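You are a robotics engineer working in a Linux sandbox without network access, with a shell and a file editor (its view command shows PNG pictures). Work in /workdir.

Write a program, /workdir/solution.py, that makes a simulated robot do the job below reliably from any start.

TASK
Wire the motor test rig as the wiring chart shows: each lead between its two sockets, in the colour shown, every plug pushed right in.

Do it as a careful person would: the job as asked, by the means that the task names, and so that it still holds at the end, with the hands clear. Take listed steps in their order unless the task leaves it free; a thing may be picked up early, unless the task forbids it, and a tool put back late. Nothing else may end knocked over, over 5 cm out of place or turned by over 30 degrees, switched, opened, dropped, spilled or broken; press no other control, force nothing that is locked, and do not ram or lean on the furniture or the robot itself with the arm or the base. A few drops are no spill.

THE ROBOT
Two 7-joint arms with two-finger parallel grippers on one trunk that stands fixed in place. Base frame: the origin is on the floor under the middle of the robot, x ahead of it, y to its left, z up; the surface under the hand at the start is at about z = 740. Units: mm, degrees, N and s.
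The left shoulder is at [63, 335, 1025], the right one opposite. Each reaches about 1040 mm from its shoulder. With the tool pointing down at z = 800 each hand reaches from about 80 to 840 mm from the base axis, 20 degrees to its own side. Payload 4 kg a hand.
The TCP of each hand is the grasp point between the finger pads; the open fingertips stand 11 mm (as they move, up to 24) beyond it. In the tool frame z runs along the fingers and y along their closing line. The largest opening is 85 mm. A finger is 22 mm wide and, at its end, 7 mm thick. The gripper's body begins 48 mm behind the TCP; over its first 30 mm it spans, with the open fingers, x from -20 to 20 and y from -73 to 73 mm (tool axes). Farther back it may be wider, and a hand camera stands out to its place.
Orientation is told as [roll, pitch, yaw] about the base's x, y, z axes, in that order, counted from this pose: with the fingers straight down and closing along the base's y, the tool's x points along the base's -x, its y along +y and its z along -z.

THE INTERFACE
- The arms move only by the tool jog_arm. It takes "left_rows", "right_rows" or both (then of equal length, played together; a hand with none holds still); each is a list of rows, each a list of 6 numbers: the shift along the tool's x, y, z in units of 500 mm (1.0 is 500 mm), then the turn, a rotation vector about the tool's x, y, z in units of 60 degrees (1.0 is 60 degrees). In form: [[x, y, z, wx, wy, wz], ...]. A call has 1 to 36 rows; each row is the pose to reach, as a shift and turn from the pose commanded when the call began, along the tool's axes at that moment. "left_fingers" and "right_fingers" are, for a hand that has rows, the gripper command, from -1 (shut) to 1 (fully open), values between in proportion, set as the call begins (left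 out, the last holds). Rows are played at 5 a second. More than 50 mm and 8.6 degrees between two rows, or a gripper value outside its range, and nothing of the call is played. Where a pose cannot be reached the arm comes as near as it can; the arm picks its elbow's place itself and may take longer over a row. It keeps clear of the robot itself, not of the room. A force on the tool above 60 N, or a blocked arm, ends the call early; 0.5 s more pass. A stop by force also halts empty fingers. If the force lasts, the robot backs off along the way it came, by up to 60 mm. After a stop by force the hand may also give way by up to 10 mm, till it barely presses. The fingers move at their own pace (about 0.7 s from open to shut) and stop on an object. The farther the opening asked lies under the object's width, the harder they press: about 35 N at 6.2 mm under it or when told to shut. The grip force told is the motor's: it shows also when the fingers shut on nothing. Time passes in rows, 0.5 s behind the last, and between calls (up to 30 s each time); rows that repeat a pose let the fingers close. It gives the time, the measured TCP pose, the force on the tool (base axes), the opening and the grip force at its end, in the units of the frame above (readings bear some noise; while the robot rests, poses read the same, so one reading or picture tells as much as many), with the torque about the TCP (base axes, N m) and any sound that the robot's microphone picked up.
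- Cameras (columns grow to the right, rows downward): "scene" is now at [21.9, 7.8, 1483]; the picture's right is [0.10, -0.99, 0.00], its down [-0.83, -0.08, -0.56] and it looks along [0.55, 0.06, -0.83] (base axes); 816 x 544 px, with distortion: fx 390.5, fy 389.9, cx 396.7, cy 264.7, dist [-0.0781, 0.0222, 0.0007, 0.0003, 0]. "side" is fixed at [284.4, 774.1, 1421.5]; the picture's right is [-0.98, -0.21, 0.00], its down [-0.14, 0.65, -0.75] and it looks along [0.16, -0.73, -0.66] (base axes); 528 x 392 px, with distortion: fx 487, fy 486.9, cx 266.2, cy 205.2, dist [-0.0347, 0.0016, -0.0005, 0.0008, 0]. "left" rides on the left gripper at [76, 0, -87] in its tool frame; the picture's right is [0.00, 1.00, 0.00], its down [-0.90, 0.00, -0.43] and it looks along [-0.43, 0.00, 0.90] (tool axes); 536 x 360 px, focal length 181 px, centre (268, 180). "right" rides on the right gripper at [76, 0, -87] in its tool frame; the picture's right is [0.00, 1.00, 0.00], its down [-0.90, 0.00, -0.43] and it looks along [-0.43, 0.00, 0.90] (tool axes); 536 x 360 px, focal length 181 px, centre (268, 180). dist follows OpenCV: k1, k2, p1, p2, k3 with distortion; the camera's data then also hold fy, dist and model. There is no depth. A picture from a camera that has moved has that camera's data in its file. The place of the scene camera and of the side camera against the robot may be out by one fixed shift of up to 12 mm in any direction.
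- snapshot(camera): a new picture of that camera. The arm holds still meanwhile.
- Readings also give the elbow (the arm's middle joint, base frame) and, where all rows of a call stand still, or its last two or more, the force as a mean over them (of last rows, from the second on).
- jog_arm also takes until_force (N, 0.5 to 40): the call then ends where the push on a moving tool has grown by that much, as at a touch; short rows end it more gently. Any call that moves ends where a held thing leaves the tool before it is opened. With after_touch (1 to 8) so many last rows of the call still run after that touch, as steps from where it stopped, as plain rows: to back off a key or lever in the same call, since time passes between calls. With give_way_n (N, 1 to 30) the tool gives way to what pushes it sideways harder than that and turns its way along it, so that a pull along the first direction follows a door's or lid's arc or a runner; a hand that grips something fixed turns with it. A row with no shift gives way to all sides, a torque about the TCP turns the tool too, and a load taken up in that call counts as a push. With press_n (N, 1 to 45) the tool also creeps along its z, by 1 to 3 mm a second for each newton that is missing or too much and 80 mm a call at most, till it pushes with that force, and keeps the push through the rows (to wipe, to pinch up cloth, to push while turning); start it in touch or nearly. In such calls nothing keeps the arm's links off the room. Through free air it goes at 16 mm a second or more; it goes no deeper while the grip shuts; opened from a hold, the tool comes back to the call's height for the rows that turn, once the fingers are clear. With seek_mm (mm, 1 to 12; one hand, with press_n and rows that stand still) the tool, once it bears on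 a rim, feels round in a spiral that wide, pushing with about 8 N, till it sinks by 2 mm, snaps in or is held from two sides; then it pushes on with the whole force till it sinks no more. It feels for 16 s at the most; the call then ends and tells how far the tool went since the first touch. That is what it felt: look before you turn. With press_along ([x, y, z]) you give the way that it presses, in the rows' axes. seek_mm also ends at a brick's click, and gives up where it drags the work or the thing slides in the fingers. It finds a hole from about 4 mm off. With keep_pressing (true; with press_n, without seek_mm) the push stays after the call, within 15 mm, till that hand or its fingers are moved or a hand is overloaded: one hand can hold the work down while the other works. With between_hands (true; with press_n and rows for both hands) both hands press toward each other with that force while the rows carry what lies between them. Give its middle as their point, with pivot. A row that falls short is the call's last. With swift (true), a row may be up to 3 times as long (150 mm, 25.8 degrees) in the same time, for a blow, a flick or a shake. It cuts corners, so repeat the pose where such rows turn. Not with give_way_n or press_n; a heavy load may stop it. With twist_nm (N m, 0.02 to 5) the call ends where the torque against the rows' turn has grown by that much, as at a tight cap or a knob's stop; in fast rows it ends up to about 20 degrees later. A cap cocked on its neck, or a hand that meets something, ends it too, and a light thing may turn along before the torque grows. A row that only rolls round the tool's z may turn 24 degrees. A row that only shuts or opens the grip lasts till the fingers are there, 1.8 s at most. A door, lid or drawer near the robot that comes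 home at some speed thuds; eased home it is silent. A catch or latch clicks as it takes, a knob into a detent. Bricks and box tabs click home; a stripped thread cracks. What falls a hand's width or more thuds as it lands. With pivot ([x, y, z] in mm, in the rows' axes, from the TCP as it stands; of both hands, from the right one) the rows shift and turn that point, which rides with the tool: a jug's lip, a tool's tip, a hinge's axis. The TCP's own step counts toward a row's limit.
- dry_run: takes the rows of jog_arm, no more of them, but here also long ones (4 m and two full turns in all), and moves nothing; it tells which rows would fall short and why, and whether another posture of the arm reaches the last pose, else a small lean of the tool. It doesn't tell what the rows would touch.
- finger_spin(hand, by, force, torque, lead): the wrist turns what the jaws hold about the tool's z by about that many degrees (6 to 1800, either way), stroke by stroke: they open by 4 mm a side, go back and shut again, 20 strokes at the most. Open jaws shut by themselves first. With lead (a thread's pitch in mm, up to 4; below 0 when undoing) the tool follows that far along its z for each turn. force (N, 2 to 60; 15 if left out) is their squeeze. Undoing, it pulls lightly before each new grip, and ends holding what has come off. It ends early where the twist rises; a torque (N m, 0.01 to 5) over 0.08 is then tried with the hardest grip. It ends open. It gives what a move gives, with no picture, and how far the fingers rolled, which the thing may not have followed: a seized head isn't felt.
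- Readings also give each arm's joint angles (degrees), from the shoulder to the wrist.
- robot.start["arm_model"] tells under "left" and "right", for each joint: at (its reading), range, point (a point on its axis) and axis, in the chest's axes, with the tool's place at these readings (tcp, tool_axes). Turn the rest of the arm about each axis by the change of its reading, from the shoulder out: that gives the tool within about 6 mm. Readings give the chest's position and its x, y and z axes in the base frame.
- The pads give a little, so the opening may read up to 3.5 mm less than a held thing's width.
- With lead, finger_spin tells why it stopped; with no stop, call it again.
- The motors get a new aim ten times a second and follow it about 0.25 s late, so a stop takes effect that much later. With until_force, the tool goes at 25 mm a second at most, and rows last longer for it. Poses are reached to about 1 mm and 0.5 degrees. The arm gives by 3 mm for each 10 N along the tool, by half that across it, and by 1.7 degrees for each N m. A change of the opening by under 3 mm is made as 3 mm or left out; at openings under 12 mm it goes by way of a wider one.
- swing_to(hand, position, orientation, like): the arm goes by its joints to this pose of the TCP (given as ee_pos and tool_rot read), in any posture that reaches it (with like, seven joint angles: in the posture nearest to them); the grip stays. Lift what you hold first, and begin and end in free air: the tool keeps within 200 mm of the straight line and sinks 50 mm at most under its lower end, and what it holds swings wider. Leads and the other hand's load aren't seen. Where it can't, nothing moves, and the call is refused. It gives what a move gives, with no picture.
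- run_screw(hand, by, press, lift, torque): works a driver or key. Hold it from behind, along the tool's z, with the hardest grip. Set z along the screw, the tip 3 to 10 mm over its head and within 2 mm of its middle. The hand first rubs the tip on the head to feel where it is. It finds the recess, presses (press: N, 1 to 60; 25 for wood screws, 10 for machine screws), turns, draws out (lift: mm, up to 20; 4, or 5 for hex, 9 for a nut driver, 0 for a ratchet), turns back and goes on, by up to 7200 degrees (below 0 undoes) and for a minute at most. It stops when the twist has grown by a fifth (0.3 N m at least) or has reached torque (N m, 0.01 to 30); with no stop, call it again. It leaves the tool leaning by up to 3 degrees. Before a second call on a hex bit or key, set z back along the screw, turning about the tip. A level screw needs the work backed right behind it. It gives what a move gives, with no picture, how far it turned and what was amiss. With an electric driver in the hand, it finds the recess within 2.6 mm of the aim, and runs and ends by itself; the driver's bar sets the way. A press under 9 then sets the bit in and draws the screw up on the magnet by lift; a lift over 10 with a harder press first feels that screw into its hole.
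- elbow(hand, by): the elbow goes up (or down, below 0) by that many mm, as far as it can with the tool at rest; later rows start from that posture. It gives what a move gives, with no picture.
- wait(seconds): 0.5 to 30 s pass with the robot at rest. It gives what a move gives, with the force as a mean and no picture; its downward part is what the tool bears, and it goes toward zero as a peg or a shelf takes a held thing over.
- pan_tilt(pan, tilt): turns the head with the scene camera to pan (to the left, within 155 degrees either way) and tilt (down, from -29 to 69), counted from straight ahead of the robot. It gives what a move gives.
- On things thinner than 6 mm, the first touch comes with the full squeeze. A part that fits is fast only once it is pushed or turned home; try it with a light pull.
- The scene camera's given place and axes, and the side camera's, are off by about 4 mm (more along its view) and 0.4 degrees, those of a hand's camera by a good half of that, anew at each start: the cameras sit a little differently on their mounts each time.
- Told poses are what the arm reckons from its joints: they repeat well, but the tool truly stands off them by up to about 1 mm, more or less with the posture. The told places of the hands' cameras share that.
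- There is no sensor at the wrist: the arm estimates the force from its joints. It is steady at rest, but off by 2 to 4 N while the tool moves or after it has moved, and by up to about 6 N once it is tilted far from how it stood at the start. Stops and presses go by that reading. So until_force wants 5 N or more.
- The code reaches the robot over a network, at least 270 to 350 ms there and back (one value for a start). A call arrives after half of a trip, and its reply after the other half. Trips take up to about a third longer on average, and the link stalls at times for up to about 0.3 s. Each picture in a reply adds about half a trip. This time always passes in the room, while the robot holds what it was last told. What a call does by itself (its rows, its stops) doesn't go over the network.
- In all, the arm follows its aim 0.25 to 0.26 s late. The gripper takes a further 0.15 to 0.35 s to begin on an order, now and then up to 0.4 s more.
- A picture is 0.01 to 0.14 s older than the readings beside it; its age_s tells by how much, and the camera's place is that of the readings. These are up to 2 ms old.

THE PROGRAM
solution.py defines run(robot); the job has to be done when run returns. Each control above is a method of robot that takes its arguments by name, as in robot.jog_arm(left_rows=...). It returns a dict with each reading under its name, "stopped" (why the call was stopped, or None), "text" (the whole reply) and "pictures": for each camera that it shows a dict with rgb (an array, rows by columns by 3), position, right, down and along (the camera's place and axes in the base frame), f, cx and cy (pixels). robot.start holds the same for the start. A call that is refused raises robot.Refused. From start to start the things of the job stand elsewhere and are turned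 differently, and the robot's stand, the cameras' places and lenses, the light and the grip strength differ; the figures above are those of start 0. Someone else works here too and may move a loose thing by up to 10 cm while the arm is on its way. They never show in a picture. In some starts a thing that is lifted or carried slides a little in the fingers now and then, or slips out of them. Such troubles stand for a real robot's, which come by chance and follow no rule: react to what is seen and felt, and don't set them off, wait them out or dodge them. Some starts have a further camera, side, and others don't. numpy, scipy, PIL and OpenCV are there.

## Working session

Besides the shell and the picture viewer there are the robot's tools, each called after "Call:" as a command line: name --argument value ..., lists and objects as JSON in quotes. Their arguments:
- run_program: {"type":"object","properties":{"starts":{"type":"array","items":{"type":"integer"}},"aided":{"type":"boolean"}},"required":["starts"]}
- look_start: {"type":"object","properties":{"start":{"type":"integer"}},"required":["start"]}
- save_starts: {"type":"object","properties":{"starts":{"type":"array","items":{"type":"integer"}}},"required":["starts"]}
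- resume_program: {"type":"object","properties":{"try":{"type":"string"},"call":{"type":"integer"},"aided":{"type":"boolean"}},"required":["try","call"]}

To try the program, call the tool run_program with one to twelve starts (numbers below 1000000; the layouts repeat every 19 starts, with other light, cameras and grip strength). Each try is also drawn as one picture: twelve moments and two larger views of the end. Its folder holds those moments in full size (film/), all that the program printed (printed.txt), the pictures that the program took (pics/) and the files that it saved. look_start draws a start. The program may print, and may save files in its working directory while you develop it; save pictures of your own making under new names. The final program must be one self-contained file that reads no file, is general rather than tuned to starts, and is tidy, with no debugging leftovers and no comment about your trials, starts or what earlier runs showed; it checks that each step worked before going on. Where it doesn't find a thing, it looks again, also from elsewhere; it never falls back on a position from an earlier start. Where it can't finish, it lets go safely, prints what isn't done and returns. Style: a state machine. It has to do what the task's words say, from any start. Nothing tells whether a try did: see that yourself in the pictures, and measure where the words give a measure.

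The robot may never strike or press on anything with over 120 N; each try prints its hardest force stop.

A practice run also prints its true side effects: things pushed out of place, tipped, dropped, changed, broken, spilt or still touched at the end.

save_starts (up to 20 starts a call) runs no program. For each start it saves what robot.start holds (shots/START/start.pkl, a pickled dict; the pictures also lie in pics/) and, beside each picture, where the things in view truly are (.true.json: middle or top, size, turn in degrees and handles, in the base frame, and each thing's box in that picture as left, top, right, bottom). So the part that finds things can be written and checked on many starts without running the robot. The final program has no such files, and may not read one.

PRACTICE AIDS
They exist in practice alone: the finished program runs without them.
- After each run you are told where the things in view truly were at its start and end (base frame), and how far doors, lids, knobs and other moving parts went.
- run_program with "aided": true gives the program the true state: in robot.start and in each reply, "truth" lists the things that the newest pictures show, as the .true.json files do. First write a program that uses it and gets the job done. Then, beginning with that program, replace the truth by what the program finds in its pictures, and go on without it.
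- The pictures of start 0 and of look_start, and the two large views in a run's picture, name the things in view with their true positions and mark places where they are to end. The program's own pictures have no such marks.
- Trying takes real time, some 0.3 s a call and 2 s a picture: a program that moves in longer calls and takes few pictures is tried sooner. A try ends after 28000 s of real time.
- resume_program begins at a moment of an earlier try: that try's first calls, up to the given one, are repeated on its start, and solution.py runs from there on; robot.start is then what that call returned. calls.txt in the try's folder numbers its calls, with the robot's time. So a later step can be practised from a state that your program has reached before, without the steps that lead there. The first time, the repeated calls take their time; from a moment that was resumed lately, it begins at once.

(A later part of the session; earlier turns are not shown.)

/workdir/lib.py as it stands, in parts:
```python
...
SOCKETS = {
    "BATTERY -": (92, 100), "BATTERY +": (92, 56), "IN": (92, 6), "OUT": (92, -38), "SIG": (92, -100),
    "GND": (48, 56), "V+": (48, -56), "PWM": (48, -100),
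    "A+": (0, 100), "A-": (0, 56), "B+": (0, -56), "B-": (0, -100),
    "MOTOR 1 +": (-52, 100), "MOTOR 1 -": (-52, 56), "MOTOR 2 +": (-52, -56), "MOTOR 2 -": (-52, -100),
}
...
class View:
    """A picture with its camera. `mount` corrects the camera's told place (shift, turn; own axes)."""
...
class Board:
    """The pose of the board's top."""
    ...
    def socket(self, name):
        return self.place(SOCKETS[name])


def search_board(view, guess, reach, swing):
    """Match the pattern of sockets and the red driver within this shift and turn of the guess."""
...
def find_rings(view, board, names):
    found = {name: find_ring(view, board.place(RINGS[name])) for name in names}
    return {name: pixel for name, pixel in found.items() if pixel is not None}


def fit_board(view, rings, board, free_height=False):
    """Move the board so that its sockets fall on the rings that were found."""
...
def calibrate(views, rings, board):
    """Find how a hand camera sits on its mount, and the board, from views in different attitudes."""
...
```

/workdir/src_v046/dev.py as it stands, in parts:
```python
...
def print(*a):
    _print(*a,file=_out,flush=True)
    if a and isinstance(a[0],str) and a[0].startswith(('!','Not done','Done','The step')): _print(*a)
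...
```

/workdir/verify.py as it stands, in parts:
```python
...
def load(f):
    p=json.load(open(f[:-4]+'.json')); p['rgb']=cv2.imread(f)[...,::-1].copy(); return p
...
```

Call:
run_program --starts '[514,533,552,547,566,497,498,499,500,501,502,503]' --aided false

```text
start 514: the program ran to its end; ended at 909 s after 417 calls; force stops 0; side effects: none; picture: runs/046_start514/film.png
truly, at the start (base frame, mm): yellow lead middle [546.0, 183.0, 748.0]; yellow plug middle [526.0, 80.0, 766.0], turned 90.0 degrees; yellow plug middle [566.0, 80.0, 766.0], turned 90.0 degrees; blue lead middle [626.0, 183.0, 748.0]; blue plug middle [606.0, 80.0, 766.0], turned 90.0 degrees; blue plug middle [646.0, 80.0, 766.0], turned 90.0 degrees; black lead middle [706.0, 183.0, 748.0]; black plug middle [686.0, 80.0, 766.0], turned 90.0 degrees; black plug middle [726.0, 80.0, 766.0], turned 90.0 degrees; red lead middle [786.0, 183.0, 748.0]; red plug middle [766.0, 80.0, 766.0], turned 90.0 degrees; red plug middle [806.0, 80.0, 766.0], turned 90.0 degrees; yellow lead middle [546.0, -372.0, 748.0]; yellow plug middle [526.0, -270.0, 766.0], turned -90.0 degrees; yellow plug middle [566.0, -270.0, 766.0], turned -90.0 degrees; blue lead middle [626.0, -373.0, 748.0]
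truly, at the end (base frame, mm): yellow lead middle [531.0, 66.0, 762.0]; yellow plug middle [584.0, 7.0, 783.0], turned 158.0 degrees; yellow plug middle [636.0, 7.0, 782.0], turned 161.0 degrees; blue lead middle [569.0, 60.0, 781.0]; blue plug middle [584.0, -37.0, 783.0], turned 117.0 degrees; blue plug middle [636.0, -37.0, 783.0], turned 114.0 degrees; black lead middle [639.0, 65.0, 769.0]; black plug middle [684.0, -37.0, 783.0], turned 120.0 degrees; black plug middle [728.0, 7.0, 782.0], turned 127.0 degrees; red lead middle [711.0, 34.0, 783.0]; red plug middle [728.0, -37.0, 783.0], turned 115.0 degrees; red plug middle [728.0, -87.0, 783.0], turned 123.0 degrees; yellow lead middle [551.0, -246.0, 768.0]; yellow plug middle [584.0, -193.0, 783.0], turned -157.0 degrees; yellow plug middle [636.0, -149.0, 783.0], turned -132.0 degrees; blue lead middle [552.0, -256.0, 768.0]
Done: every lead is wired.

start 533: the program ran to its end; ended at 791 s after 353 calls; force stops 0; side effects: none; picture: runs/046_start533/film.png
truly, at the start (base frame, mm): yellow lead middle [546.0, 183.0, 748.0]; yellow plug middle [526.0, 80.0, 766.0], turned 90.0 degrees; yellow plug middle [566.0, 80.0, 766.0], turned 90.0 degrees; blue lead middle [626.0, 183.0, 748.0]; blue plug middle [606.0, 80.0, 766.0], turned 90.0 degrees; blue plug middle [646.0, 80.0, 766.0], turned 90.0 degrees; black lead middle [706.0, 183.0, 748.0]; black plug middle [686.0, 80.0, 766.0], turned 90.0 degrees; black plug middle [726.0, 80.0, 766.0], turned 90.0 degrees; red lead middle [786.0, 183.0, 748.0]; red plug middle [766.0, 80.0, 766.0], turned 90.0 degrees; red plug middle [806.0, 80.0, 766.0], turned 90.0 degrees; yellow lead middle [546.0, -372.0, 748.0]; yellow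 plug middle [526.0, -270.0, 766.0], turned -90.0 degrees; yellow plug middle [566.0, -270.0, 766.0], turned -90.0 degrees; blue lead middle [626.0, -373.0, 748.0]
truly, at the end (base frame, mm): yellow lead middle [531.0, 67.0, 762.0]; yellow plug middle [584.0, 7.0, 783.0], turned 158.0 degrees; yellow plug middle [636.0, 7.0, 782.0], turned 159.0 degrees; blue lead middle [574.0, 62.0, 781.0]; blue plug middle [584.0, -37.0, 783.0], turned 115.0 degrees; blue plug middle [636.0, -37.0, 783.0], turned 112.0 degrees; black lead middle [638.0, 64.0, 769.0]; black plug middle [684.0, -37.0, 783.0], turned 120.0 degrees; black plug middle [728.0, 7.0, 783.0], turned 127.0 degrees; red lead middle [715.0, 35.0, 783.0]; red plug middle [728.0, -37.0, 783.0], turned 111.0 degrees; red plug middle [728.0, -87.0, 783.0], turned 118.0 degrees; yellow lead middle [550.0, -245.0, 768.0]; yellow plug middle [584.0, -193.0, 783.0], turned -157.0 degrees; yellow plug middle [636.0, -149.0, 783.0], turned -138.0 degrees; blue lead middle [549.0, -254.0, 768.0]
Done: every lead is wired.

start 552: the program ran to its end; ended at 761 s after 339 calls; force stops 0; side effects: none; picture: runs/046_start552/film.png
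truly, at the start (base frame, mm): yellow lead middle [546.0, 183.0, 748.0]; yellow plug middle [526.0, 80.0, 766.0], turned 90.0 degrees; yellow plug middle [566.0, 80.0, 766.0], turned 90.0 degrees; blue lead middle [626.0, 182.0, 748.0]; blue plug middle [606.0, 80.0, 766.0], turned 90.0 degrees; blue plug middle [646.0, 80.0, 766.0], turned 90.0 degrees; black lead middle [706.0, 183.0, 748.0]; black plug middle [686.0, 80.0, 766.0], turned 90.0 degrees; black plug middle [726.0, 80.0, 766.0], turned 90.0 degrees; red lead middle [786.0, 183.0, 748.0]; red plug middle [766.0, 80.0, 766.0], turned 90.0 degrees; red plug middle [806.0, 80.0, 766.0], turned 90.0 degrees; yellow lead middle [546.0, -373.0, 748.0]; yellow plug middle [526.0, -270.0, 766.0], turned -90.0 degrees; yellow plug middle [566.0, -270.0, 766.0], turned -90.0 degrees; blue lead middle [626.0, -373.0, 748.0]
truly, at the end (base frame, mm): yellow lead middle [531.0, 67.0, 762.0]; yellow plug middle [584.0, 7.0, 783.0], turned 159.0 degrees; yellow plug middle [636.0, 7.0, 783.0], turned 159.0 degrees; blue lead middle [571.0, 60.0, 781.0]; blue plug middle [584.0, -37.0, 783.0], turned 115.0 degrees; blue plug middle [636.0, -37.0, 783.0], turned 114.0 degrees; black lead middle [639.0, 65.0, 769.0]; black plug middle [684.0, -37.0, 783.0], turned 120.0 degrees; black plug middle [728.0, 7.0, 782.0], turned 126.0 degrees; red lead middle [720.0, 34.0, 776.0]; red plug middle [728.0, -37.0, 783.0], turned 110.0 degrees; red plug middle [728.0, -87.0, 783.0], turned 118.0 degrees; yellow lead middle [551.0, -246.0, 768.0]; yellow plug middle [584.0, -193.0, 783.0], turned -157.0 degrees; yellow plug middle [636.0, -149.0, 783.0], turned -134.0 degrees; blue lead middle [550.0, -255.0, 768.0]
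Done: every lead is wired.

start 547: the program ran to its end; ended at 790 s after 358 calls; force stops 0; side effects: none; picture: runs/046_start547/film.png
truly, at the start (base frame, mm): yellow lead middle [446.0, 233.0, 748.0]; yellow plug middle [426.0, 130.0, 766.0], turned 90.0 degrees; yellow plug middle [466.0, 130.0, 766.0], turned 90.0 degrees; blue lead middle [526.0, 233.0, 748.0]; blue plug middle [506.0, 130.0, 766.0], turned 90.0 degrees; blue plug middle [546.0, 130.0, 766.0], turned 90.0 degrees; black lead middle [606.0, 233.0, 748.0]; black plug middle [586.0, 130.0, 766.0], turned 90.0 degrees; black plug middle [626.0, 130.0, 766.0], turned 90.0 degrees; red lead middle [642.0, 193.0, 755.0]; red plug middle [660.0, 106.0, 746.0], turned -120.0 degrees; red plug middle [706.0, 130.0, 766.0], turned 90.0 degrees; yellow lead middle [446.0, -322.0, 748.0]; yellow plug middle [426.0, -220.0, 766.0], turned -90.0 degrees; yellow plug middle [466.0, -220.0, 766.0], turned -90.0 degrees; blue lead middle [526.0, -323.0, 748.0]
truly, at the end (base frame, mm): yellow lead middle [431.0, 117.0, 761.0]; yellow plug middle [469.0, 41.0, 783.0], turned 145.0 degrees; yellow plug middle [521.0, 41.0, 783.0], turned 153.0 degrees; blue lead middle [458.0, 95.0, 782.0]; blue plug middle [469.0, -3.0, 783.0], turned 115.0 degrees; blue plug middle [521.0, -3.0, 783.0], turned 116.0 degrees; black lead middle [532.0, 105.0, 770.0]; black plug middle [569.0, -2.0, 783.0], turned 116.0 degrees; black plug middle [613.0, 42.0, 783.0], turned 116.0 degrees; red lead middle [655.0, 37.0, 775.0]; red plug middle [613.0, -2.0, 783.0], turned 122.0 degrees; red plug middle [614.0, -52.0, 783.0], turned 119.0 degrees; yellow lead middle [441.0, -214.0,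 767.0]; yellow plug middle [470.0, -159.0, 782.0], turned -155.0 degrees; yellow plug middle [522.0, -115.0, 783.0], turned -135.0 degrees; blue lead middle [440.0, -223.0, 765.0]
Done: every lead is wired.

start 566: the program ran to its end; ended at 829 s after 365 calls; force stops 0; side effects: none; picture: runs/046_start566/film.png
truly, at the start (base frame, mm): yellow lead middle [446.0, 233.0, 748.0]; yellow plug middle [426.0, 130.0, 766.0], turned 90.0 degrees; yellow plug middle [466.0, 130.0, 766.0], turned 90.0 degrees; blue lead middle [526.0, 233.0, 748.0]; blue plug middle [506.0, 130.0, 766.0], turned 90.0 degrees; blue plug middle [546.0, 130.0, 766.0], turned 90.0 degrees; black lead middle [606.0, 233.0, 748.0]; black plug middle [586.0, 130.0, 766.0], turned 90.0 degrees; black plug middle [626.0, 130.0, 766.0], turned 90.0 degrees; red lead middle [642.0, 193.0, 755.0]; red plug middle [660.0, 106.0, 746.0], turned -120.0 degrees; red plug middle [706.0, 130.0, 766.0], turned 90.0 degrees; yellow lead middle [446.0, -322.0, 748.0]; yellow plug middle [426.0, -220.0, 766.0], turned -90.0 degrees; yellow plug middle [466.0, -220.0, 766.0], turned -90.0 degrees; blue lead middle [526.0, -323.0, 748.0]
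truly, at the end (base frame, mm): yellow lead middle [440.0, 123.0, 762.0]; yellow plug middle [469.0, 41.0, 783.0], turned 143.0 degrees; yellow plug middle [521.0, 41.0, 783.0], turned 149.0 degrees; blue lead middle [450.0, 90.0, 768.0]; blue plug middle [469.0, -3.0, 783.0], turned 115.0 degrees; blue plug middle [521.0, -3.0, 783.0], turned 116.0 degrees; black lead middle [541.0, 111.0, 768.0]; black plug middle [569.0, -2.0, 783.0], turned 115.0 degrees; black plug middle [613.0, 42.0, 782.0], turned 114.0 degrees; red lead middle [656.0, 37.0, 774.0]; red plug middle [613.0, -2.0, 783.0], turned 117.0 degrees; red plug middle [614.0, -52.0, 783.0], turned 119.0 degrees; yellow lead middle [441.0, -214.0, 766.0]; yellow plug middle [470.0, -159.0, 783.0], turned -156.0 degrees; yellow plug middle [522.0, -115.0, 783.0], turned -131.0 degrees; blue lead middle [439.0, -223.0, 765.0]
Done: every lead is wired.

start 497: the program ran to its end; ended at 625 s after 284 calls; force stops 0; side effects: none; picture: runs/046_start497/film.png
truly, at the start (base frame, mm): yellow lead middle [446.0, 333.0, 748.0]; yellow plug middle [426.0, 230.0, 766.0], turned 90.0 degrees; yellow plug middle [466.0, 230.0, 766.0], turned 90.0 degrees; blue lead middle [526.0, 332.0, 748.0]; blue plug middle [506.0, 230.0, 766.0], turned 90.0 degrees; blue plug middle [546.0, 230.0, 766.0], turned 90.0 degrees; black lead middle [606.0, 333.0, 748.0]; black plug middle [586.0, 230.0, 766.0], turned 90.0 degrees; black plug middle [626.0, 230.0, 766.0], turned 90.0 degrees; red lead middle [686.0, 333.0, 748.0]; red plug middle [666.0, 230.0, 766.0], turned 90.0 degrees; red plug middle [706.0, 230.0, 766.0], turned 90.0 degrees; yellow lead middle [446.0, -223.0,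 748.0]; yellow plug middle [426.0, -120.0, 766.0], turned -90.0 degrees; yellow plug middle [466.0, -120.0, 766.0], turned -90.0 degrees; blue lead middle [526.0, -223.0, 748.0]
truly, at the end (base frame, mm): yellow lead middle [456.0, 206.0, 769.0]; yellow plug middle [508.0, 148.0, 783.0], turned 166.0 degrees; yellow plug middle [560.0, 150.0, 783.0], turned 171.0 degrees; blue lead middle [469.0, 184.0, 773.0]; blue plug middle [510.0, 104.0, 783.0], turned 121.0 degrees; blue plug middle [562.0, 107.0, 783.0], turned 127.0 degrees; black lead middle [555.0, 204.0, 770.0]; black plug middle [610.0, 109.0, 783.0], turned 131.0 degrees; black plug middle [652.0, 155.0, 783.0], turned 138.0 degrees; red lead middle [631.0, 182.0, 783.0]; red plug middle [654.0, 111.0, 783.0], turned 118.0 degrees; red plug middle [657.0, 62.0, 783.0], turned 120.0 degrees; yellow lead middle [474.0, -96.0, 770.0]; yellow plug middle [519.0, -52.0, 783.0], turned -164.0 degrees; yellow plug middle [568.0, -5.0, 783.0], turned -131.0 degrees; blue lead middle [469.0, -101.0, 766.0]
Done: every lead is wired.

start 498: the program ran to its end; ended at 610 s after 285 calls; force stops 0; side effects: none; picture: runs/046_start498/film.png
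truly, at the start (base frame, mm): yellow lead middle [496.0, 283.0, 748.0]; yellow plug middle [476.0, 180.0, 766.0], turned 90.0 degrees; yellow plug middle [516.0, 180.0, 766.0], turned 90.0 degrees; blue lead middle [576.0, 282.0, 748.0]; blue plug middle [556.0, 180.0, 766.0], turned 90.0 degrees; blue plug middle [596.0, 180.0, 766.0], turned 90.0 degrees; black lead middle [656.0, 283.0, 748.0]; black plug middle [636.0, 180.0, 766.0], turned 90.0 degrees; black plug middle [676.0, 180.0, 766.0], turned 90.0 degrees; red lead middle [736.0, 283.0, 748.0]; red plug middle [716.0, 180.0, 766.0], turned 90.0 degrees; red plug middle [756.0, 180.0, 766.0], turned 90.0 degrees; yellow lead middle [496.0, -273.0, 748.0]; yellow plug middle [476.0, -170.0, 766.0], turned -90.0 degrees; yellow plug middle [516.0, -170.0, 766.0], turned -90.0 degrees; blue lead middle [576.0, -273.0, 748.0]
truly, at the end (base frame, mm): yellow lead middle [515.0, 174.0, 769.0]; yellow plug middle [563.0, 110.0, 783.0], turned 164.0 degrees; yellow plug middle [615.0, 107.0, 783.0], turned 161.0 degrees; blue lead middle [526.0, 148.0, 771.0]; blue plug middle [560.0, 66.0, 783.0], turned 123.0 degrees; blue plug middle [612.0, 63.0, 783.0], turned 127.0 degrees; black lead middle [615.0, 160.0, 769.0]; black plug middle [660.0, 60.0, 783.0], turned 129.0 degrees; black plug middle [706.0, 101.0, 783.0], turned 141.0 degrees; red lead middle [682.0, 129.0, 783.0]; red plug middle [703.0, 57.0, 783.0], turned 115.0 degrees; red plug middle [700.0, 7.0, 783.0], turned 112.0 degrees; yellow lead middle [510.0, -138.0, 768.0]; yellow plug middle [550.0, -89.0, 783.0], turned -163.0 degrees; yellow plug middle [604.0, -49.0, 783.0], turned -137.0 degrees; blue lead middle [512.0, -150.0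, 769.0]
Done: every lead is wired.

start 499: the program ran to its end; ended at 640 s after 286 calls; force stops 0; side effects: none; picture: runs/046_start499/film.png
truly, at the start (base frame, mm): yellow lead middle [396.0, 383.0, 748.0]; yellow plug middle [376.0, 280.0, 766.0], turned 90.0 degrees; yellow plug middle [416.0, 280.0, 766.0], turned 90.0 degrees; blue lead middle [476.0, 382.0, 748.0]; blue plug middle [456.0, 280.0, 766.0], turned 90.0 degrees; blue plug middle [496.0, 280.0, 766.0], turned 90.0 degrees; black lead middle [556.0, 383.0, 748.0]; black plug middle [536.0, 280.0, 766.0], turned 90.0 degrees; black plug middle [576.0, 280.0, 766.0], turned 90.0 degrees; red lead middle [636.0, 383.0, 748.0]; red plug middle [616.0, 280.0, 766.0], turned 90.0 degrees; red plug middle [656.0, 280.0, 766.0], turned 90.0 degrees; yellow lead middle [396.0, -173.0, 748.0]; yellow plug middle [376.0, -70.0, 766.0], turned -90.0 degrees; yellow plug middle [416.0, -70.0, 766.0], turned -90.0 degrees; blue lead middle [476.0, -173.0, 748.0]
truly, at the end (base frame, mm): yellow lead middle [370.0, 284.0, 759.0]; yellow plug middle [397.0, 197.0, 783.0], turned 132.0 degrees; yellow plug middle [449.0, 202.0, 783.0], turned 143.0 degrees; blue lead middle [384.0, 251.0, 774.0]; blue plug middle [402.0, 153.0, 783.0], turned 119.0 degrees; blue plug middle [453.0, 159.0, 783.0], turned 119.0 degrees; black lead middle [458.0, 270.0, 767.0]; black plug middle [501.0, 164.0, 783.0], turned 120.0 degrees; black plug middle [540.0, 212.0, 783.0], turned 122.0 degrees; red lead middle [532.0, 240.0, 782.0]; red plug middle [545.0, 168.0, 782.0], turned 119.0 degrees; red plug middle [550.0, 119.0, 783.0], turned 120.0 degrees; yellow lead middle [393.0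, -59.0, 767.0]; yellow plug middle [418.0, -2.0, 783.0], turned -152.0 degrees; yellow plug middle [465.0, 47.0, 783.0], turned -125.0 degrees; blue lead middle [394.0, -69.0, 767.0]
Done: every lead is wired.

start 500: the program ran to its end; ended at 638 s after 286 calls; force stops 0; side effects: none; picture: runs/046_start500/film.png
truly, at the start (base frame, mm): yellow lead middle [496.0, 283.0, 748.0]; yellow plug middle [476.0, 180.0, 766.0], turned 90.0 degrees; yellow plug middle [516.0, 180.0, 766.0], turned 90.0 degrees; blue lead middle [576.0, 283.0, 748.0]; blue plug middle [556.0, 180.0, 766.0], turned 90.0 degrees; blue plug middle [596.0, 180.0, 766.0], turned 90.0 degrees; black lead middle [656.0, 283.0, 748.0]; black plug middle [636.0, 180.0, 766.0], turned 90.0 degrees; black plug middle [676.0, 180.0, 766.0], turned 90.0 degrees; red lead middle [736.0, 283.0, 748.0]; red plug middle [716.0, 180.0, 766.0], turned 90.0 degrees; red plug middle [756.0, 180.0, 766.0], turned 90.0 degrees; yellow lead middle [496.0, -272.0, 748.0]; yellow plug middle [476.0, -170.0, 766.0], turned -90.0 degrees; yellow plug middle [516.0, -170.0, 766.0], turned -90.0 degrees; blue lead middle [576.0, -273.0, 748.0]
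truly, at the end (base frame, mm): yellow lead middle [475.0, 181.0, 759.0]; yellow plug middle [510.0, 102.0, 783.0], turned 144.0 degrees; yellow plug middle [562.0, 105.0, 782.0], turned 149.0 degrees; blue lead middle [493.0, 154.0, 775.0]; blue plug middle [513.0, 58.0, 783.0], turned 118.0 degrees; blue plug middle [564.0, 61.0, 783.0], turned 119.0 degrees; black lead middle [570.0, 168.0, 768.0]; black plug middle [612.0, 63.0, 783.0], turned 118.0 degrees; black plug middle [654.0, 109.0, 783.0], turned 120.0 degrees; red lead middle [643.0, 137.0, 782.0]; red plug middle [656.0, 65.0, 783.0], turned 117.0 degrees; red plug middle [659.0, 15.0, 783.0], turned 118.0 degrees; yellow lead middle [493.0, -155.0, 768.0]; yellow plug middle [520.0, -98.0, 783.0], turned -151.0 degrees; yellow plug middle [570.0, -51.0, 783.0], turned -130.0 degrees; blue lead middle [485.0, -159.0, 766.0]
Done: every lead is wired.

start 501: the program ran to its end; ended at 678 s after 287 calls; force stops 0; side effects: none; picture: runs/046_start501/film.png
truly, at the start (base frame, mm): yellow lead middle [496.0, 333.0, 748.0]; yellow plug middle [476.0, 230.0, 766.0], turned 90.0 degrees; yellow plug middle [516.0, 230.0, 766.0], turned 90.0 degrees; blue lead middle [576.0, 332.0, 748.0]; blue plug middle [556.0, 230.0, 766.0], turned 90.0 degrees; blue plug middle [596.0, 230.0, 766.0], turned 90.0 degrees; black lead middle [656.0, 333.0, 748.0]; black plug middle [636.0, 230.0, 766.0], turned 90.0 degrees; black plug middle [676.0, 230.0, 766.0], turned 90.0 degrees; red lead middle [736.0, 333.0, 748.0]; red plug middle [716.0, 230.0, 766.0], turned 90.0 degrees; red plug middle [756.0, 230.0, 766.0], turned 90.0 degrees; yellow lead middle [496.0, -223.0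, 748.0]; yellow plug middle [476.0, -120.0, 766.0], turned -90.0 degrees; yellow plug middle [516.0, -120.0, 766.0], turned -90.0 degrees; blue lead middle [576.0, -223.0, 748.0]
truly, at the end (base frame, mm): yellow lead middle [496.0, 226.0, 762.0]; yellow plug middle [548.0, 169.0, 783.0], turned 162.0 degrees; yellow plug middle [600.0, 164.0, 783.0], turned 160.0 degrees; blue lead middle [531.0, 219.0, 779.0]; blue plug middle [544.0, 125.0, 783.0], turned 114.0 degrees; blue plug middle [596.0, 120.0, 783.0], turned 117.0 degrees; black lead middle [604.0, 218.0, 769.0]; black plug middle [643.0, 115.0, 783.0], turned 123.0 degrees; black plug middle [691.0, 155.0, 783.0], turned 129.0 degrees; red lead middle [674.0, 185.0, 781.0]; red plug middle [687.0, 111.0, 783.0], turned 115.0 degrees; red plug middle [682.0, 61.0, 783.0], turned 106.0 degrees; yellow lead middle [497.0, -88.0, 771.0]; yellow plug middle [529.0, -30.0, 783.0], turned -150.0 degrees; yellow plug middle [585.0, 8.0, 783.0], turned -138.0 degrees; blue lead middle [489.0, -89.0, 769.0]
Done: every lead is wired.

start 502: the program ran to its end; ended at 654 s after 287 calls; force stops 0; side effects: none; picture: runs/046_start502/film.png
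truly, at the start (base frame, mm): yellow lead middle [396.0, 383.0, 748.0]; yellow plug middle [376.0, 280.0, 766.0], turned 90.0 degrees; yellow plug middle [416.0, 280.0, 766.0], turned 90.0 degrees; blue lead middle [476.0, 382.0, 748.0]; blue plug middle [456.0, 280.0, 766.0], turned 90.0 degrees; blue plug middle [496.0, 280.0, 766.0], turned 90.0 degrees; black lead middle [556.0, 383.0, 748.0]; black plug middle [536.0, 280.0, 766.0], turned 90.0 degrees; black plug middle [576.0, 280.0, 766.0], turned 90.0 degrees; red lead middle [636.0, 383.0, 748.0]; red plug middle [616.0, 280.0, 766.0], turned 90.0 degrees; red plug middle [656.0, 280.0, 766.0], turned 90.0 degrees; yellow lead middle [396.0, -173.0, 748.0]; yellow plug middle [376.0, -70.0, 766.0], turned -90.0 degrees; yellow plug middle [416.0, -70.0, 766.0], turned -90.0 degrees; blue lead middle [476.0, -173.0, 748.0]
truly, at the end (base frame, mm): yellow lead middle [394.0, 278.0, 762.0]; yellow plug middle [450.0, 224.0, 783.0], turned 166.0 degrees; yellow plug middle [502.0, 223.0, 783.0], turned 164.0 degrees; blue lead middle [433.0, 275.0, 780.0]; blue plug middle [449.0, 180.0, 783.0], turned 117.0 degrees; blue plug middle [501.0, 179.0, 783.0], turned 118.0 degrees; black lead middle [500.0, 275.0, 769.0]; black plug middle [549.0, 178.0, 783.0], turned 126.0 degrees; black plug middle [594.0, 222.0, 783.0], turned 139.0 degrees; red lead middle [578.0, 250.0, 782.0]; red plug middle [593.0, 178.0, 783.0], turned 115.0 degrees; red plug middle [592.0, 128.0, 783.0], turned 116.0 degrees; yellow lead middle [408.0, -26.0, 769.0]; yellow plug middle [447.0, 24.0, 783.0], turned -157.0 degrees; yellow plug middle [499.0, 67.0, 783.0], turned -136.0 degrees; blue lead middle [409.0, -36.0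, 770.0]
Done: every lead is wired.

start 503: the program ran to its end; ended at 632 s after 284 calls; force stops 0; side effects: none; picture: runs/046_start503/film.png
truly, at the start (base frame, mm): yellow lead middle [396.0, 333.0, 748.0]; yellow plug middle [376.0, 230.0, 766.0], turned 90.0 degrees; yellow plug middle [416.0, 230.0, 766.0], turned 90.0 degrees; blue lead middle [476.0, 333.0, 748.0]; blue plug middle [456.0, 230.0, 766.0], turned 90.0 degrees; blue plug middle [496.0, 230.0, 766.0], turned 90.0 degrees; black lead middle [556.0, 333.0, 748.0]; black plug middle [536.0, 230.0, 766.0], turned 90.0 degrees; black plug middle [576.0, 230.0, 766.0], turned 90.0 degrees; red lead middle [636.0, 333.0, 748.0]; red plug middle [616.0, 230.0, 766.0], turned 90.0 degrees; red plug middle [656.0, 230.0, 766.0], turned 90.0 degrees; yellow lead middle [396.0, -222.0, 748.0]; yellow plug middle [376.0, -120.0, 766.0], turned -90.0 degrees; yellow plug middle [416.0, -120.0, 766.0], turned -90.0 degrees; blue lead middle [476.0, -223.0, 748.0]
truly, at the end (base frame, mm): yellow lead middle [407.0, 205.0, 769.0]; yellow plug middle [455.0, 143.0, 783.0], turned 162.0 degrees; yellow plug middle [507.0, 143.0, 783.0], turned 166.0 degrees; blue lead middle [418.0, 182.0, 774.0]; blue plug middle [455.0, 99.0, 783.0], turned 119.0 degrees; blue plug middle [507.0, 99.0, 783.0], turned 121.0 degrees; black lead middle [503.0, 194.0, 770.0]; black plug middle [555.0, 99.0, 783.0], turned 127.0 degrees; black plug middle [599.0, 143.0, 783.0], turned 140.0 degrees; red lead middle [523.0, 136.0, 783.0]; red plug middle [599.0, 99.0, 783.0], turned 115.0 degrees; red plug middle [599.0, 49.0, 783.0], turned 157.0 degrees; yellow lead middle [414.0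, -102.0, 766.0]; yellow plug middle [455.0, -57.0, 783.0], turned -167.0 degrees; yellow plug middle [507.0, -13.0, 783.0], turned -133.0 degrees; blue lead middle [412.0, -114.0, 767.0]
Done: every lead is wired.
```

```bash
cd /workdir && cat verify.py && python verify.py 046 && ls runs/046_start514 runs/046_start514/film
```

```text
import sys,glob,json,cv2,numpy as np
from lib import *
from common import sheet
def load(f):
    p=json.load(open(f[:-4]+'.json')); p['rgb']=cv2.imread(f)[...,::-1].copy(); return p
def check(run):
    fs=sorted(f for f in glob.glob(f'runs/{run}/pics/*.png') if not f.split('/')[-1].startswith('000'))
    for f in [f for f in fs if 'scene' in f]:
        scene=View(load(f)); board,_=search_board(scene,Board(575,0,774,0),330,30)
        chart=search_chart(scene,board); wires=chart and read_chart(scene,chart)
        if wires: break
    card=scene.sample(scene.rgb,chart.place(level_grid((125,-85,),(125,-125),0,-1.25)[...,:2]))
    colour={n:w[0] for w in wires for n in w[1:]}
    out={}; top=np.zeros((168,200,3)); 
    for hand,side in (('left',1),('right',-1)):
        hs=[f for f in fs if hand in f]
        views=[View(load(f)) for f in hs[:4]]; rings=[]; b=board
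        free=[n for n in SOCKETS if side==1 or SOCKETS[n][1]<0]
        for v in views:
            g,_=search_board(v,b,*((12,1.5) if any(rings) else (110,9))); found=find_rings(v,g,free)
            if len(found)>=3: b=fit_board(v,found,g,True)
            rings.append(find_rings(v,b,free))
        mount,b=calibrate(views,rings,b); white=paper_white(views[0],b,rings[0])
        if side==1:
            first=[f for f in fs if 'right' in f][0]
            blocks=[[f for f in hs if f<first][-4:],hs[-4:]]
        last=[View(load(f),mount,white) for f in hs[-4:]]
        for n in SOCKETS:
            if SOCKETS[n][1]*side>0:
                foot=b.socket(n); vs=[v for v in last if v.shows(foot) and v.shows(foot+32*UP)]
                g=np.stack(np.meshgrid(np.arange(-2,2.1,.5),np.arange(-2,2.1,.5),np.arange(-4,10.1,.5),indexing='ij'),-1).reshape(-1,3)
                sc=np.mean([body_score(v,v.likeness(colour[n]),foot+g,band=1.0) for v in vs],0)
                w=np.clip(sc-sc.max()+0.02,0,None); out[n]=((w@g/w.sum())[2],sc.max())
        grid=b.place(level_grid((125,-85),(125,-125),0,-1.25)[...,:2])+30*UP
        dist=np.array([np.linalg.norm((grid-v.position)[...,:2],axis=-1)+1e3*~v.shows(grid) for v in last])
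        ims=np.array([v.sample(v.rgb,grid)/white*215 for v in last])
        im=np.take_along_axis(ims,dist.argmin(0)[None,...,None],0)[0]
        half=slice(0,104) if side==1 else slice(104,200); top[:,half]=im[:,half]
    h=np.array([v[0] for v in out.values()]); s=np.array([v[1] for v in out.values()])
    print(run,'rise mm',h.round(1).tolist(),'min score %.2f'%s.min(),flush=True)
    card=card*230/np.percentile(card,90)
    im=np.clip(np.hstack([card,top]),0,255).astype(np.uint8).copy(); cv2.putText(im,run[9:],(85,160),0,.5,(255,0,255),2)
    return im
if __name__=='__main__':
    sheet([check(d[5:]) for d in sorted(glob.glob('runs/'+sys.argv[1]+'*'))],3)
046_start497 rise mm [-0.4, 1.1, -0.8, -1.3, -1.3, -0.2, -1.1, -0.4, -0.2, -0.2, -0.5, -0.2, -0.8, -0.2, 0.0, -1.0] min score 0.57
046_start498 rise mm [-0.7, 0.9, 0.2, -1.2, -0.9, -0.3, 0.3, -0.3, -0.5, -0.4, -0.6, -0.6, -0.7, -0.1, -0.4, -0.5] min score 0.54
046_start499 rise mm [-1.2, 1.2, -0.5, -1.0, 0.6, 0.2, -1.1, -0.3, 0.5, -0.8, -1.0, -0.6, -0.6, -0.4, -0.7, -1.0] min score 0.54
046_start500 rise mm [-1.4, 1.0, 0.3, -0.6, -0.5, 0.0, -1.3, -0.2, -0.2, -0.3, -0.4, -0.2, -0.6, 0.2, -0.1, -0.5] min score 0.60
046_start501 rise mm [-0.9, 0.5, 1.1, -1.4, -0.8, -0.6, -1.4, -0.7, -0.5, -1.1, -0.9, -0.5, -1.0, 0.2, -0.5, -1.1] min score 0.59
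046_start502 rise mm [-1.5, 1.3, 0.4, -1.1, -0.9, -0.3, -1.1, -0.1, -0.3, -0.8, -1.0, -0.6, -1.0, -0.5, -0.4, -0.3] min score 0.54
046_start503 rise mm [-0.3, 0.9, 2.6, -1.7, -1.4, 0.3, -0.4, -0.2, -0.3, -0.5, -1.0, -0.9, -0.9, -0.1, -0.5, -0.4] min score 0.49
046_start514 rise mm [0.1, -0.8, -2.6, -1.6, -1.0, -0.6, -1.2, -0.9, -0.3, -0.6, -0.5, -0.8, -0.6, -0.2, -0.6, -0.8] min score 0.60
046_start533 rise mm [1.6, -0.6, -3.5, -2.1, -0.9, -0.3, -1.0, -0.7, -0.2, -0.5, -0.6, -0.6, -0.5, -0.4, -0.5, -0.3] min score 0.58
046_start547 rise mm [-1.1, 0.4, 0.3, -1.1, -1.3, -0.5, -0.8, -0.4, -0.1, -0.5, -0.5, -0.4, -0.7, -0.0, -0.6, -0.6] min score 0.57
046_start552 rise mm [-0.8, -0.6, -3.5, -1.2, -0.6, -0.3, -0.8, -0.7, -0.7, -0.7, -0.9, -0.6, -0.8, -0.5, -0.2, -0.2] min score 0.60
046_start566 rise mm [-1.5, 0.7, -0.2, -0.8, 0.1, -0.4, -1.2, -0.6, -0.1, -0.3, -0.7, -0.2, -0.4, 0.1, -0.2, -0.9] min score 0.55
runs/046_start514:
calls.txt
film
film.png
pics
printed.txt
solution.py

runs/046_start514/film:
00_0s.png
01_39s.png
02_66s.png
03_103s.png
04_151s.png
05_197s.png
06_285s.png
07_356s.png
08_507s.png
09_721s.png
10_802s.png
11_909s.png
```

View /workdir/v/a.png

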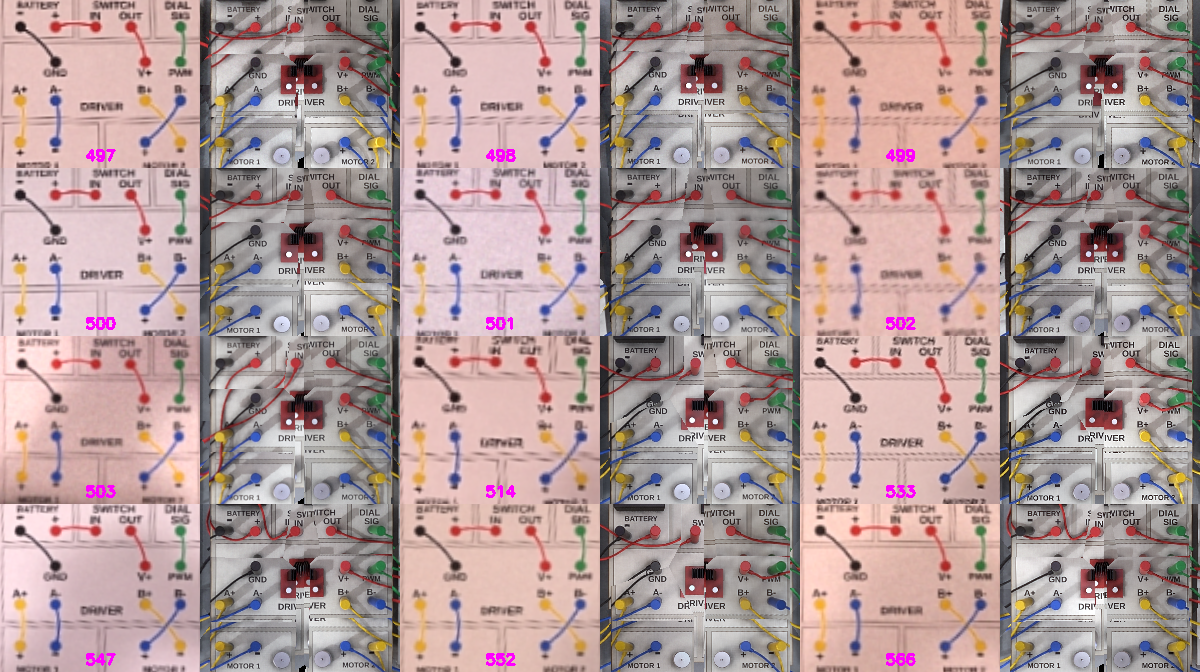

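View /workdir/runs/046_start514/film.png

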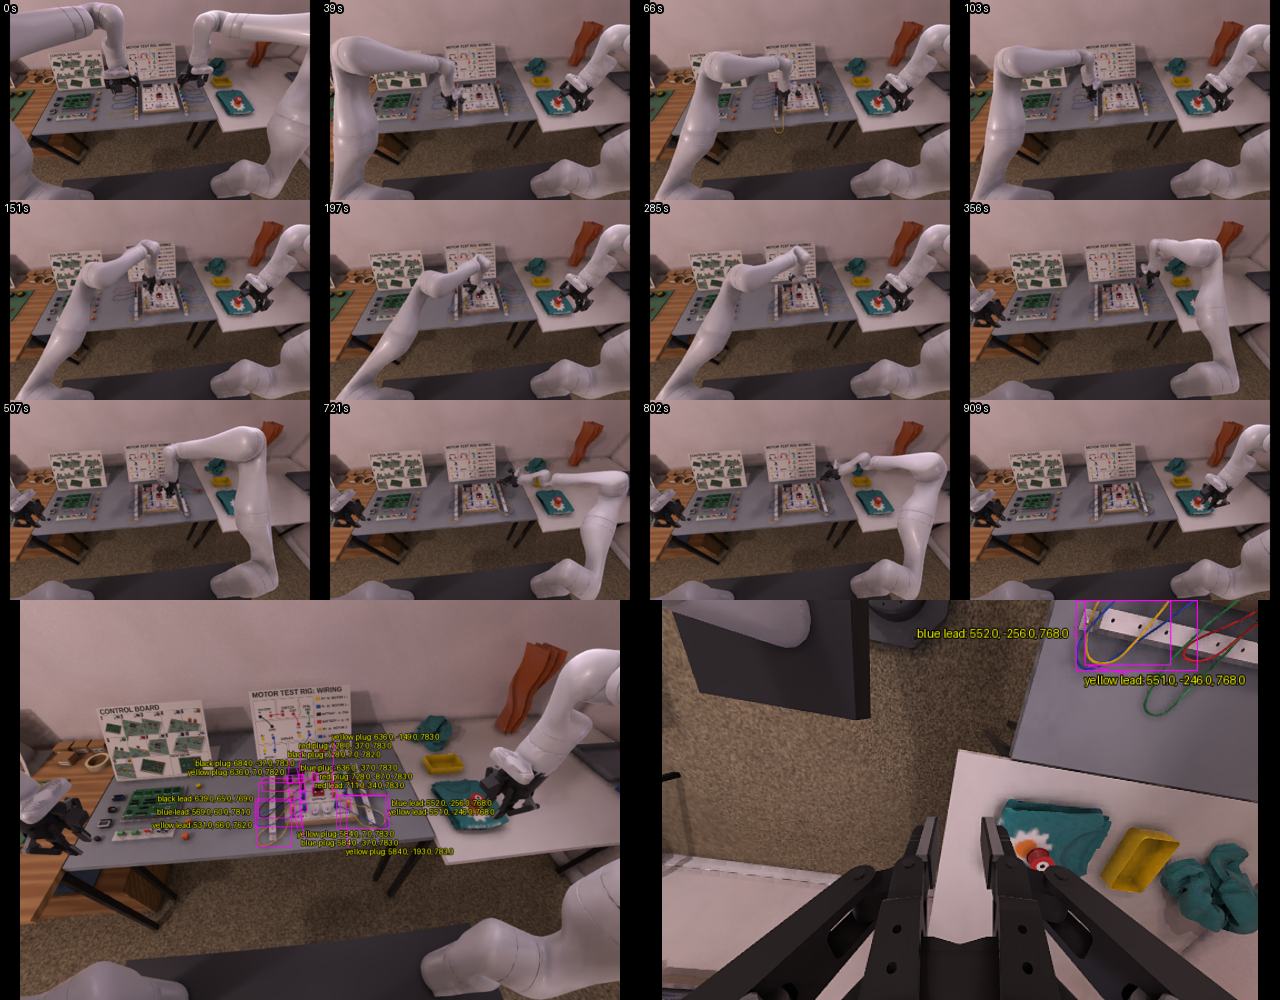

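```bash
cd /workdir && head -c 1500 runs/046_start514/calls.txt; echo; for d in runs/046_*; do echo "== $d: $(cat $d/printed.txt | tr '\n' ' ' | cut -c1-200)"; grep -o -i -E "heard[^|;]*" $d/calls.txt | sort | uniq -c; grep -o -i -E "stopped[^|;]{0,60}" $d/calls.txt | sed 's/[0-9.]\+/N/g' | sort | uniq -c; done; cat t18.py
```

```text
1 3.9 s jog_arm
2 5.3 s swing_to
3 9.3 s jog_arm
4 12.5 s swing_to
5 12.8 s snapshot
6 23.6 s jog_arm
7 23.9 s snapshot
8 26.7 s jog_arm
9 27.0 s snapshot
10 30.1 s jog_arm
11 30.4 s snapshot
12 33.3 s jog_arm
13 33.7 s snapshot
14 34.3 s snapshot
15 38.8 s jog_arm
16 39.1 s snapshot
17 42.2 s jog_arm
18 44.0 s jog_arm
19 45.7 s jog_arm
20 53.7 s jog_arm
21 54.0 s snapshot
22 56.9 s jog_arm
23 57.3 s snapshot
24 59.0 s jog_arm
25 61.5 s jog_arm
26 63.1 s jog_arm
27 65.5 s jog_arm
28 67.4 s jog_arm
29 69.0 s jog_arm
30 71.3 s jog_arm
31 71.6 s snapshot
32 73.6 s jog_arm
33 75.5 s jog_arm
34 77.1 s jog_arm
35 85.4 s jog_arm
36 85.7 s snapshot
37 88.6 s jog_arm
38 88.9 s snapshot
39 90.7 s jog_arm
40 93.1 s jog_arm
41 94.8 s jog_arm
42 97.2 s jog_arm
43 99.3 s jog_arm
44 100.9 s jog_arm
45 103.2 s jog_arm
46 103.5 s snapshot
47 105.7 s jog_arm
48 107.6 s jog_arm
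49 109.0 s jog_arm
50 118.2 s jog_arm
51 118.5 s snapshot
52 121.4 s jog_arm
53 121.7 s snapshot
54 123.4 s jog_arm
55 126.1 s jog_arm
56 127.7 s jog_arm
57 130.2 s jog_arm
58 132.0 s jog_arm
59 133.6 s jog_arm
60 136.3 s jog_arm
61 136.6 s snapshot
62 139.1 s jog_arm
63 140.9 s jog_arm
64 142.3 s jog_arm
65 151.3 s jog_arm
66 151.6 s snapshot
67 154.4 s jog_arm
68 154.8 s snapshot
69 156.5 s jog_arm
70 159.1 s jog_arm
71 160.8 s jog_arm
72 163.2 s jog_arm
73 165.5 s jog_arm
74 167.1 s jog_arm
75 170.0 s jog_arm
76 170.4 s snapshot
77 172.3 s jog_arm
78 174.2 s jog_arm
79 175.8 s jog_arm
80 184.8 s jog_arm
81 185.1 s sna
== runs/046_start497: Done: every lead is wired. 
== runs/046_start498: Done: every lead is wired. 
== runs/046_start499: Done: every lead is wired. 
== runs/046_start500: Done: every lead is wired. 
== runs/046_start501: Done: every lead is wired. 
== runs/046_start502: Done: every lead is wired. 
== runs/046_start503: Done: every lead is wired. 
== runs/046_start514: Done: every lead is wired. 
== runs/046_start533: Done: every lead is wired. 
== runs/046_start547: Done: every lead is wired. 
== runs/046_start552: Done: every lead is wired. 
== runs/046_start566: Done: every lead is wired. 
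from verify import *
np.set_printoptions(suppress=True,precision=1,linewidth=200)
run='041_start495'
fs=sorted(f for f in glob.glob(f'runs/{run}/pics/*.png') if not f.split('/')[-1].startswith('000'))
hs=[f for f in fs if 'right' in f]; views=[View(load(f)) for f in hs[:4]]; rings=[]; b=Board(632,-97,774,0); free=[n for n in SOCKETS if SOCKETS[n][1]<0]
for v in views:
    g,_=search_board(v,b,*((12,1.5) if any(rings) else (110,9))); found=find_rings(v,g,free)
    if len(found)>=3: b=fit_board(v,found,g,True)
    rings.append(find_rings(v,b,free))
mount,b=calibrate(views,rings,b); white=paper_white(views[0],b,rings[0]); print('before',b.pose)
b2=Board(580,-127,b.origin[2],0)
for f in hs:
    n=int(f.split('/')[-1][:3])
    if 308<n<420:
        v=View(load(f),mount,white); print(n,len(find_rings(v,b,['V+','OUT'])),len(find_rings(v,b2,['V+','OUT'])),end=' | ')
v=View(load([f for f in hs if '384_' in f][0]),mount,white); b2=fit_board(v,find_rings(v,b2,['V+','OUT']),b2); print('\nafter',b2.pose)
col={'OUT':'red','SIG':'green','V+':'red','PWM':'green','B+':'yellow','B-':'blue','MOTOR 2 +':'blue','MOTOR 2 -':'yellow'}
last=[View(load(f),mount,white) for f in hs[-4:]]
for n,c in col.items():
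    foot=b2.socket(n); vs=[v for v in last if v.shows(foot) and v.shows(foot+32*UP)]
    g=np.stack(np.meshgrid(np.arange(-2,2.1,.5),np.arange(-2,2.1,.5),np.arange(-4,10.1,.5),indexing='ij'),-1).reshape(-1,3)
    sc=np.mean([body_score(v,v.likeness(c),foot+g,band=1.0) for v in vs],0); w=np.clip(sc-sc.max()+0.02,0,None); print(n,c,round((w@g/w.sum())[2],1),round(sc.max(),2),end='; ')
ims=[]
for n in (351,355,359,373,375,377,379,386):
    im=load([f for f in hs if f'/{n}_' in f][0])['rgb'][:230,60:476]; im=cv2.resize(np.clip(im*1.3,0,255).astype(np.uint8),None,fx=.72,fy=.72,interpolation=cv2.INTER_AREA); cv2.putText(im,str(n),(4,160),0,.55,(0,255,255),2); ims.append(im)
sheet(ims,4)
```

```bash
cd /workdir && cat pseq.py; cat > t19.py <<'EOF'
from verify import *
np.set_printoptions(suppress=True,precision=1,linewidth=200)
for d in sorted(glob.glob('runs/046*')):
    fs=sorted(f for f in glob.glob(f'{d}/pics/*.png') if not f.split('/')[-1].startswith('000'))
    scene=View(load([f for f in fs if 'scene' in f][0])); board,_=search_board(scene,Board(575,0,774,0),330,30)
    hs=[f for f in fs if 'left' in f]; views=[View(load(f)) for f in hs[:4]]; rings=[]; b=board
    for v in views:
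        g,_=search_board(v,b,*((12,1.5) if any(rings) else (110,9))); found=find_rings(v,g,SOCKETS)
        if len(found)>=3: b=fit_board(v,found,g,True)
        rings.append(find_rings(v,b,SOCKETS))
    mount,b=calibrate(views,rings,b)
    print(d[5:],'start: MOTOR 1 +',b.socket('MOTOR 1 +')[:2],'MOTOR 2 -',b.socket('MOTOR 2 -')[:2],'IN',b.socket('IN')[:2],'pics L/R',len(hs),len([f for f in fs if 'right' in f]))
EOF
python t19.py; python pseq.py 046_start514 right
```

```text
import sys,glob,json,numpy as np
run=sys.argv[1]; out=[]
for f in sorted(glob.glob(f'runs/{run}/pics/*.json')):
    n=f.split('/')[-1][:-5]
    if n.startswith('000') or (len(sys.argv)>2 and sys.argv[2] not in n): continue
    p=json.load(open(f)); out.append('%s:%d,%d,%d'%(n[:3]+n[4],*p['position']))
print(' '.join(out))
046_start497 start: MOTOR 1 + [506.9 147.2] MOTOR 2 - [517.7 -52.5] IN [655.8  61.1] pics L/R 33 33
046_start498 start: MOTOR 1 + [563.5 110.1] MOTOR 2 - [550.4 -89.4] IN [701.    6.9] pics L/R 33 33
046_start499 start: MOTOR 1 + [396.9 197.2] MOTOR 2 - [417.6  -1.7] IN [549.9 118.7] pics L/R 33 33
046_start500 start: MOTOR 1 + [511.1 101. ] MOTOR 2 - [520.6 -98.7] IN [659.4  13.9] pics L/R 33 33
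046_start501 start: MOTOR 1 + [548.9 168.6] MOTOR 2 - [529.9 -30.5] IN [683.3  61.3] pics L/R 33 33
046_start502 start: MOTOR 1 + [448.7 224.8] MOTOR 2 - [445.4  24.8] IN [591.1 128.4] pics L/R 33 33
046_start503 start: MOTOR 1 + [455.4 143.6] MOTOR 2 - [455.5 -56.4] IN [599.5  49.6] pics L/R 33 33
046_start514 start: MOTOR 1 + [585.    6.6] MOTOR 2 - [ 585.  -193.4] IN [729.  -87.4] pics L/R 33 76
046_start533 start: MOTOR 1 + [583.5   6.6] MOTOR 2 - [ 583.3 -193.4] IN [727.4 -87.5] pics L/R 33 54
046_start547 start: MOTOR 1 + [468.   40.4] MOTOR 2 - [ 469.3 -159.6] IN [612.6 -52.6] pics L/R 50 33
046_start552 start: MOTOR 1 + [584.6   7.3] MOTOR 2 - [ 584.  -192.7] IN [728.3 -87.1] pics L/R 33 48
046_start566 start: MOTOR 1 + [469.6  42.4] MOTOR 2 - [ 471.5 -157.6] IN [614.5 -50.2] pics L/R 52 33
180r:613,-174,990 182r:615,-91,974 184r:629,-62,938 186r:657,-188,993 188r:657,-188,992 190r:640,-148,930 192r:729,-149,931 194r:568,-245,931 196r:677,-245,930 198r:764,-245,931 201r:694,-244,930 203r:749,-199,931 205r:764,-244,930 207r:755,-368,930 224r:497,-217,926 229r:595,-118,957 231r:593,-117,923 240r:537,-217,926 246r:597,-83,955 248r:597,-85,921 256r:576,-218,926 262r:547,-82,955 264r:547,-83,921 272r:616,-218,925 278r:600,-127,956 280r:597,-126,922 288r:657,-217,926 294r:647,-127,956 296r:645,-129,922 304r:696,-217,926 310r:713,-119,957 312r:710,-119,923 320r:650,-431,931 322r:705,-386,930 324r:743,-430,930 326r:567,-355,930 328r:677,-355,931 331r:757,-351,930 333r:653,-341,931 335r:708,-294,930 337r:753,-340,930 339r:755,-368,930 352r:641,-148,930 354r:732,-148,931 356r:652,-340,930 358r:708,-295,931 360r:753,-340,931 362r:755,-368,930 372r:731,-314,938 379r:717,-269,931 381r:716,-227,921 383r:662,-370,930 385r:717,-325,930 387r:755,-370,931 389r:567,-355,931 391r:677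,-354,930 393r:757,-351,930 396r:567,-245,931 398r:677,-245,929 400r:763,-246,930 402r:666,-270,931 404r:722,-226,930 406r:764,-270,930 408r:755,-368,930 419r:730,-313,938 426r:718,-270,931 428r:713,-232,921 433r:645,-77,951 435r:644,-78,916 444r:742,-223,908 449r:634,-105,933 451r:633,-105,899 460r:579,-137,930 462r:657,-137,930 464r:738,-138,930 466r:727,-76,930
```

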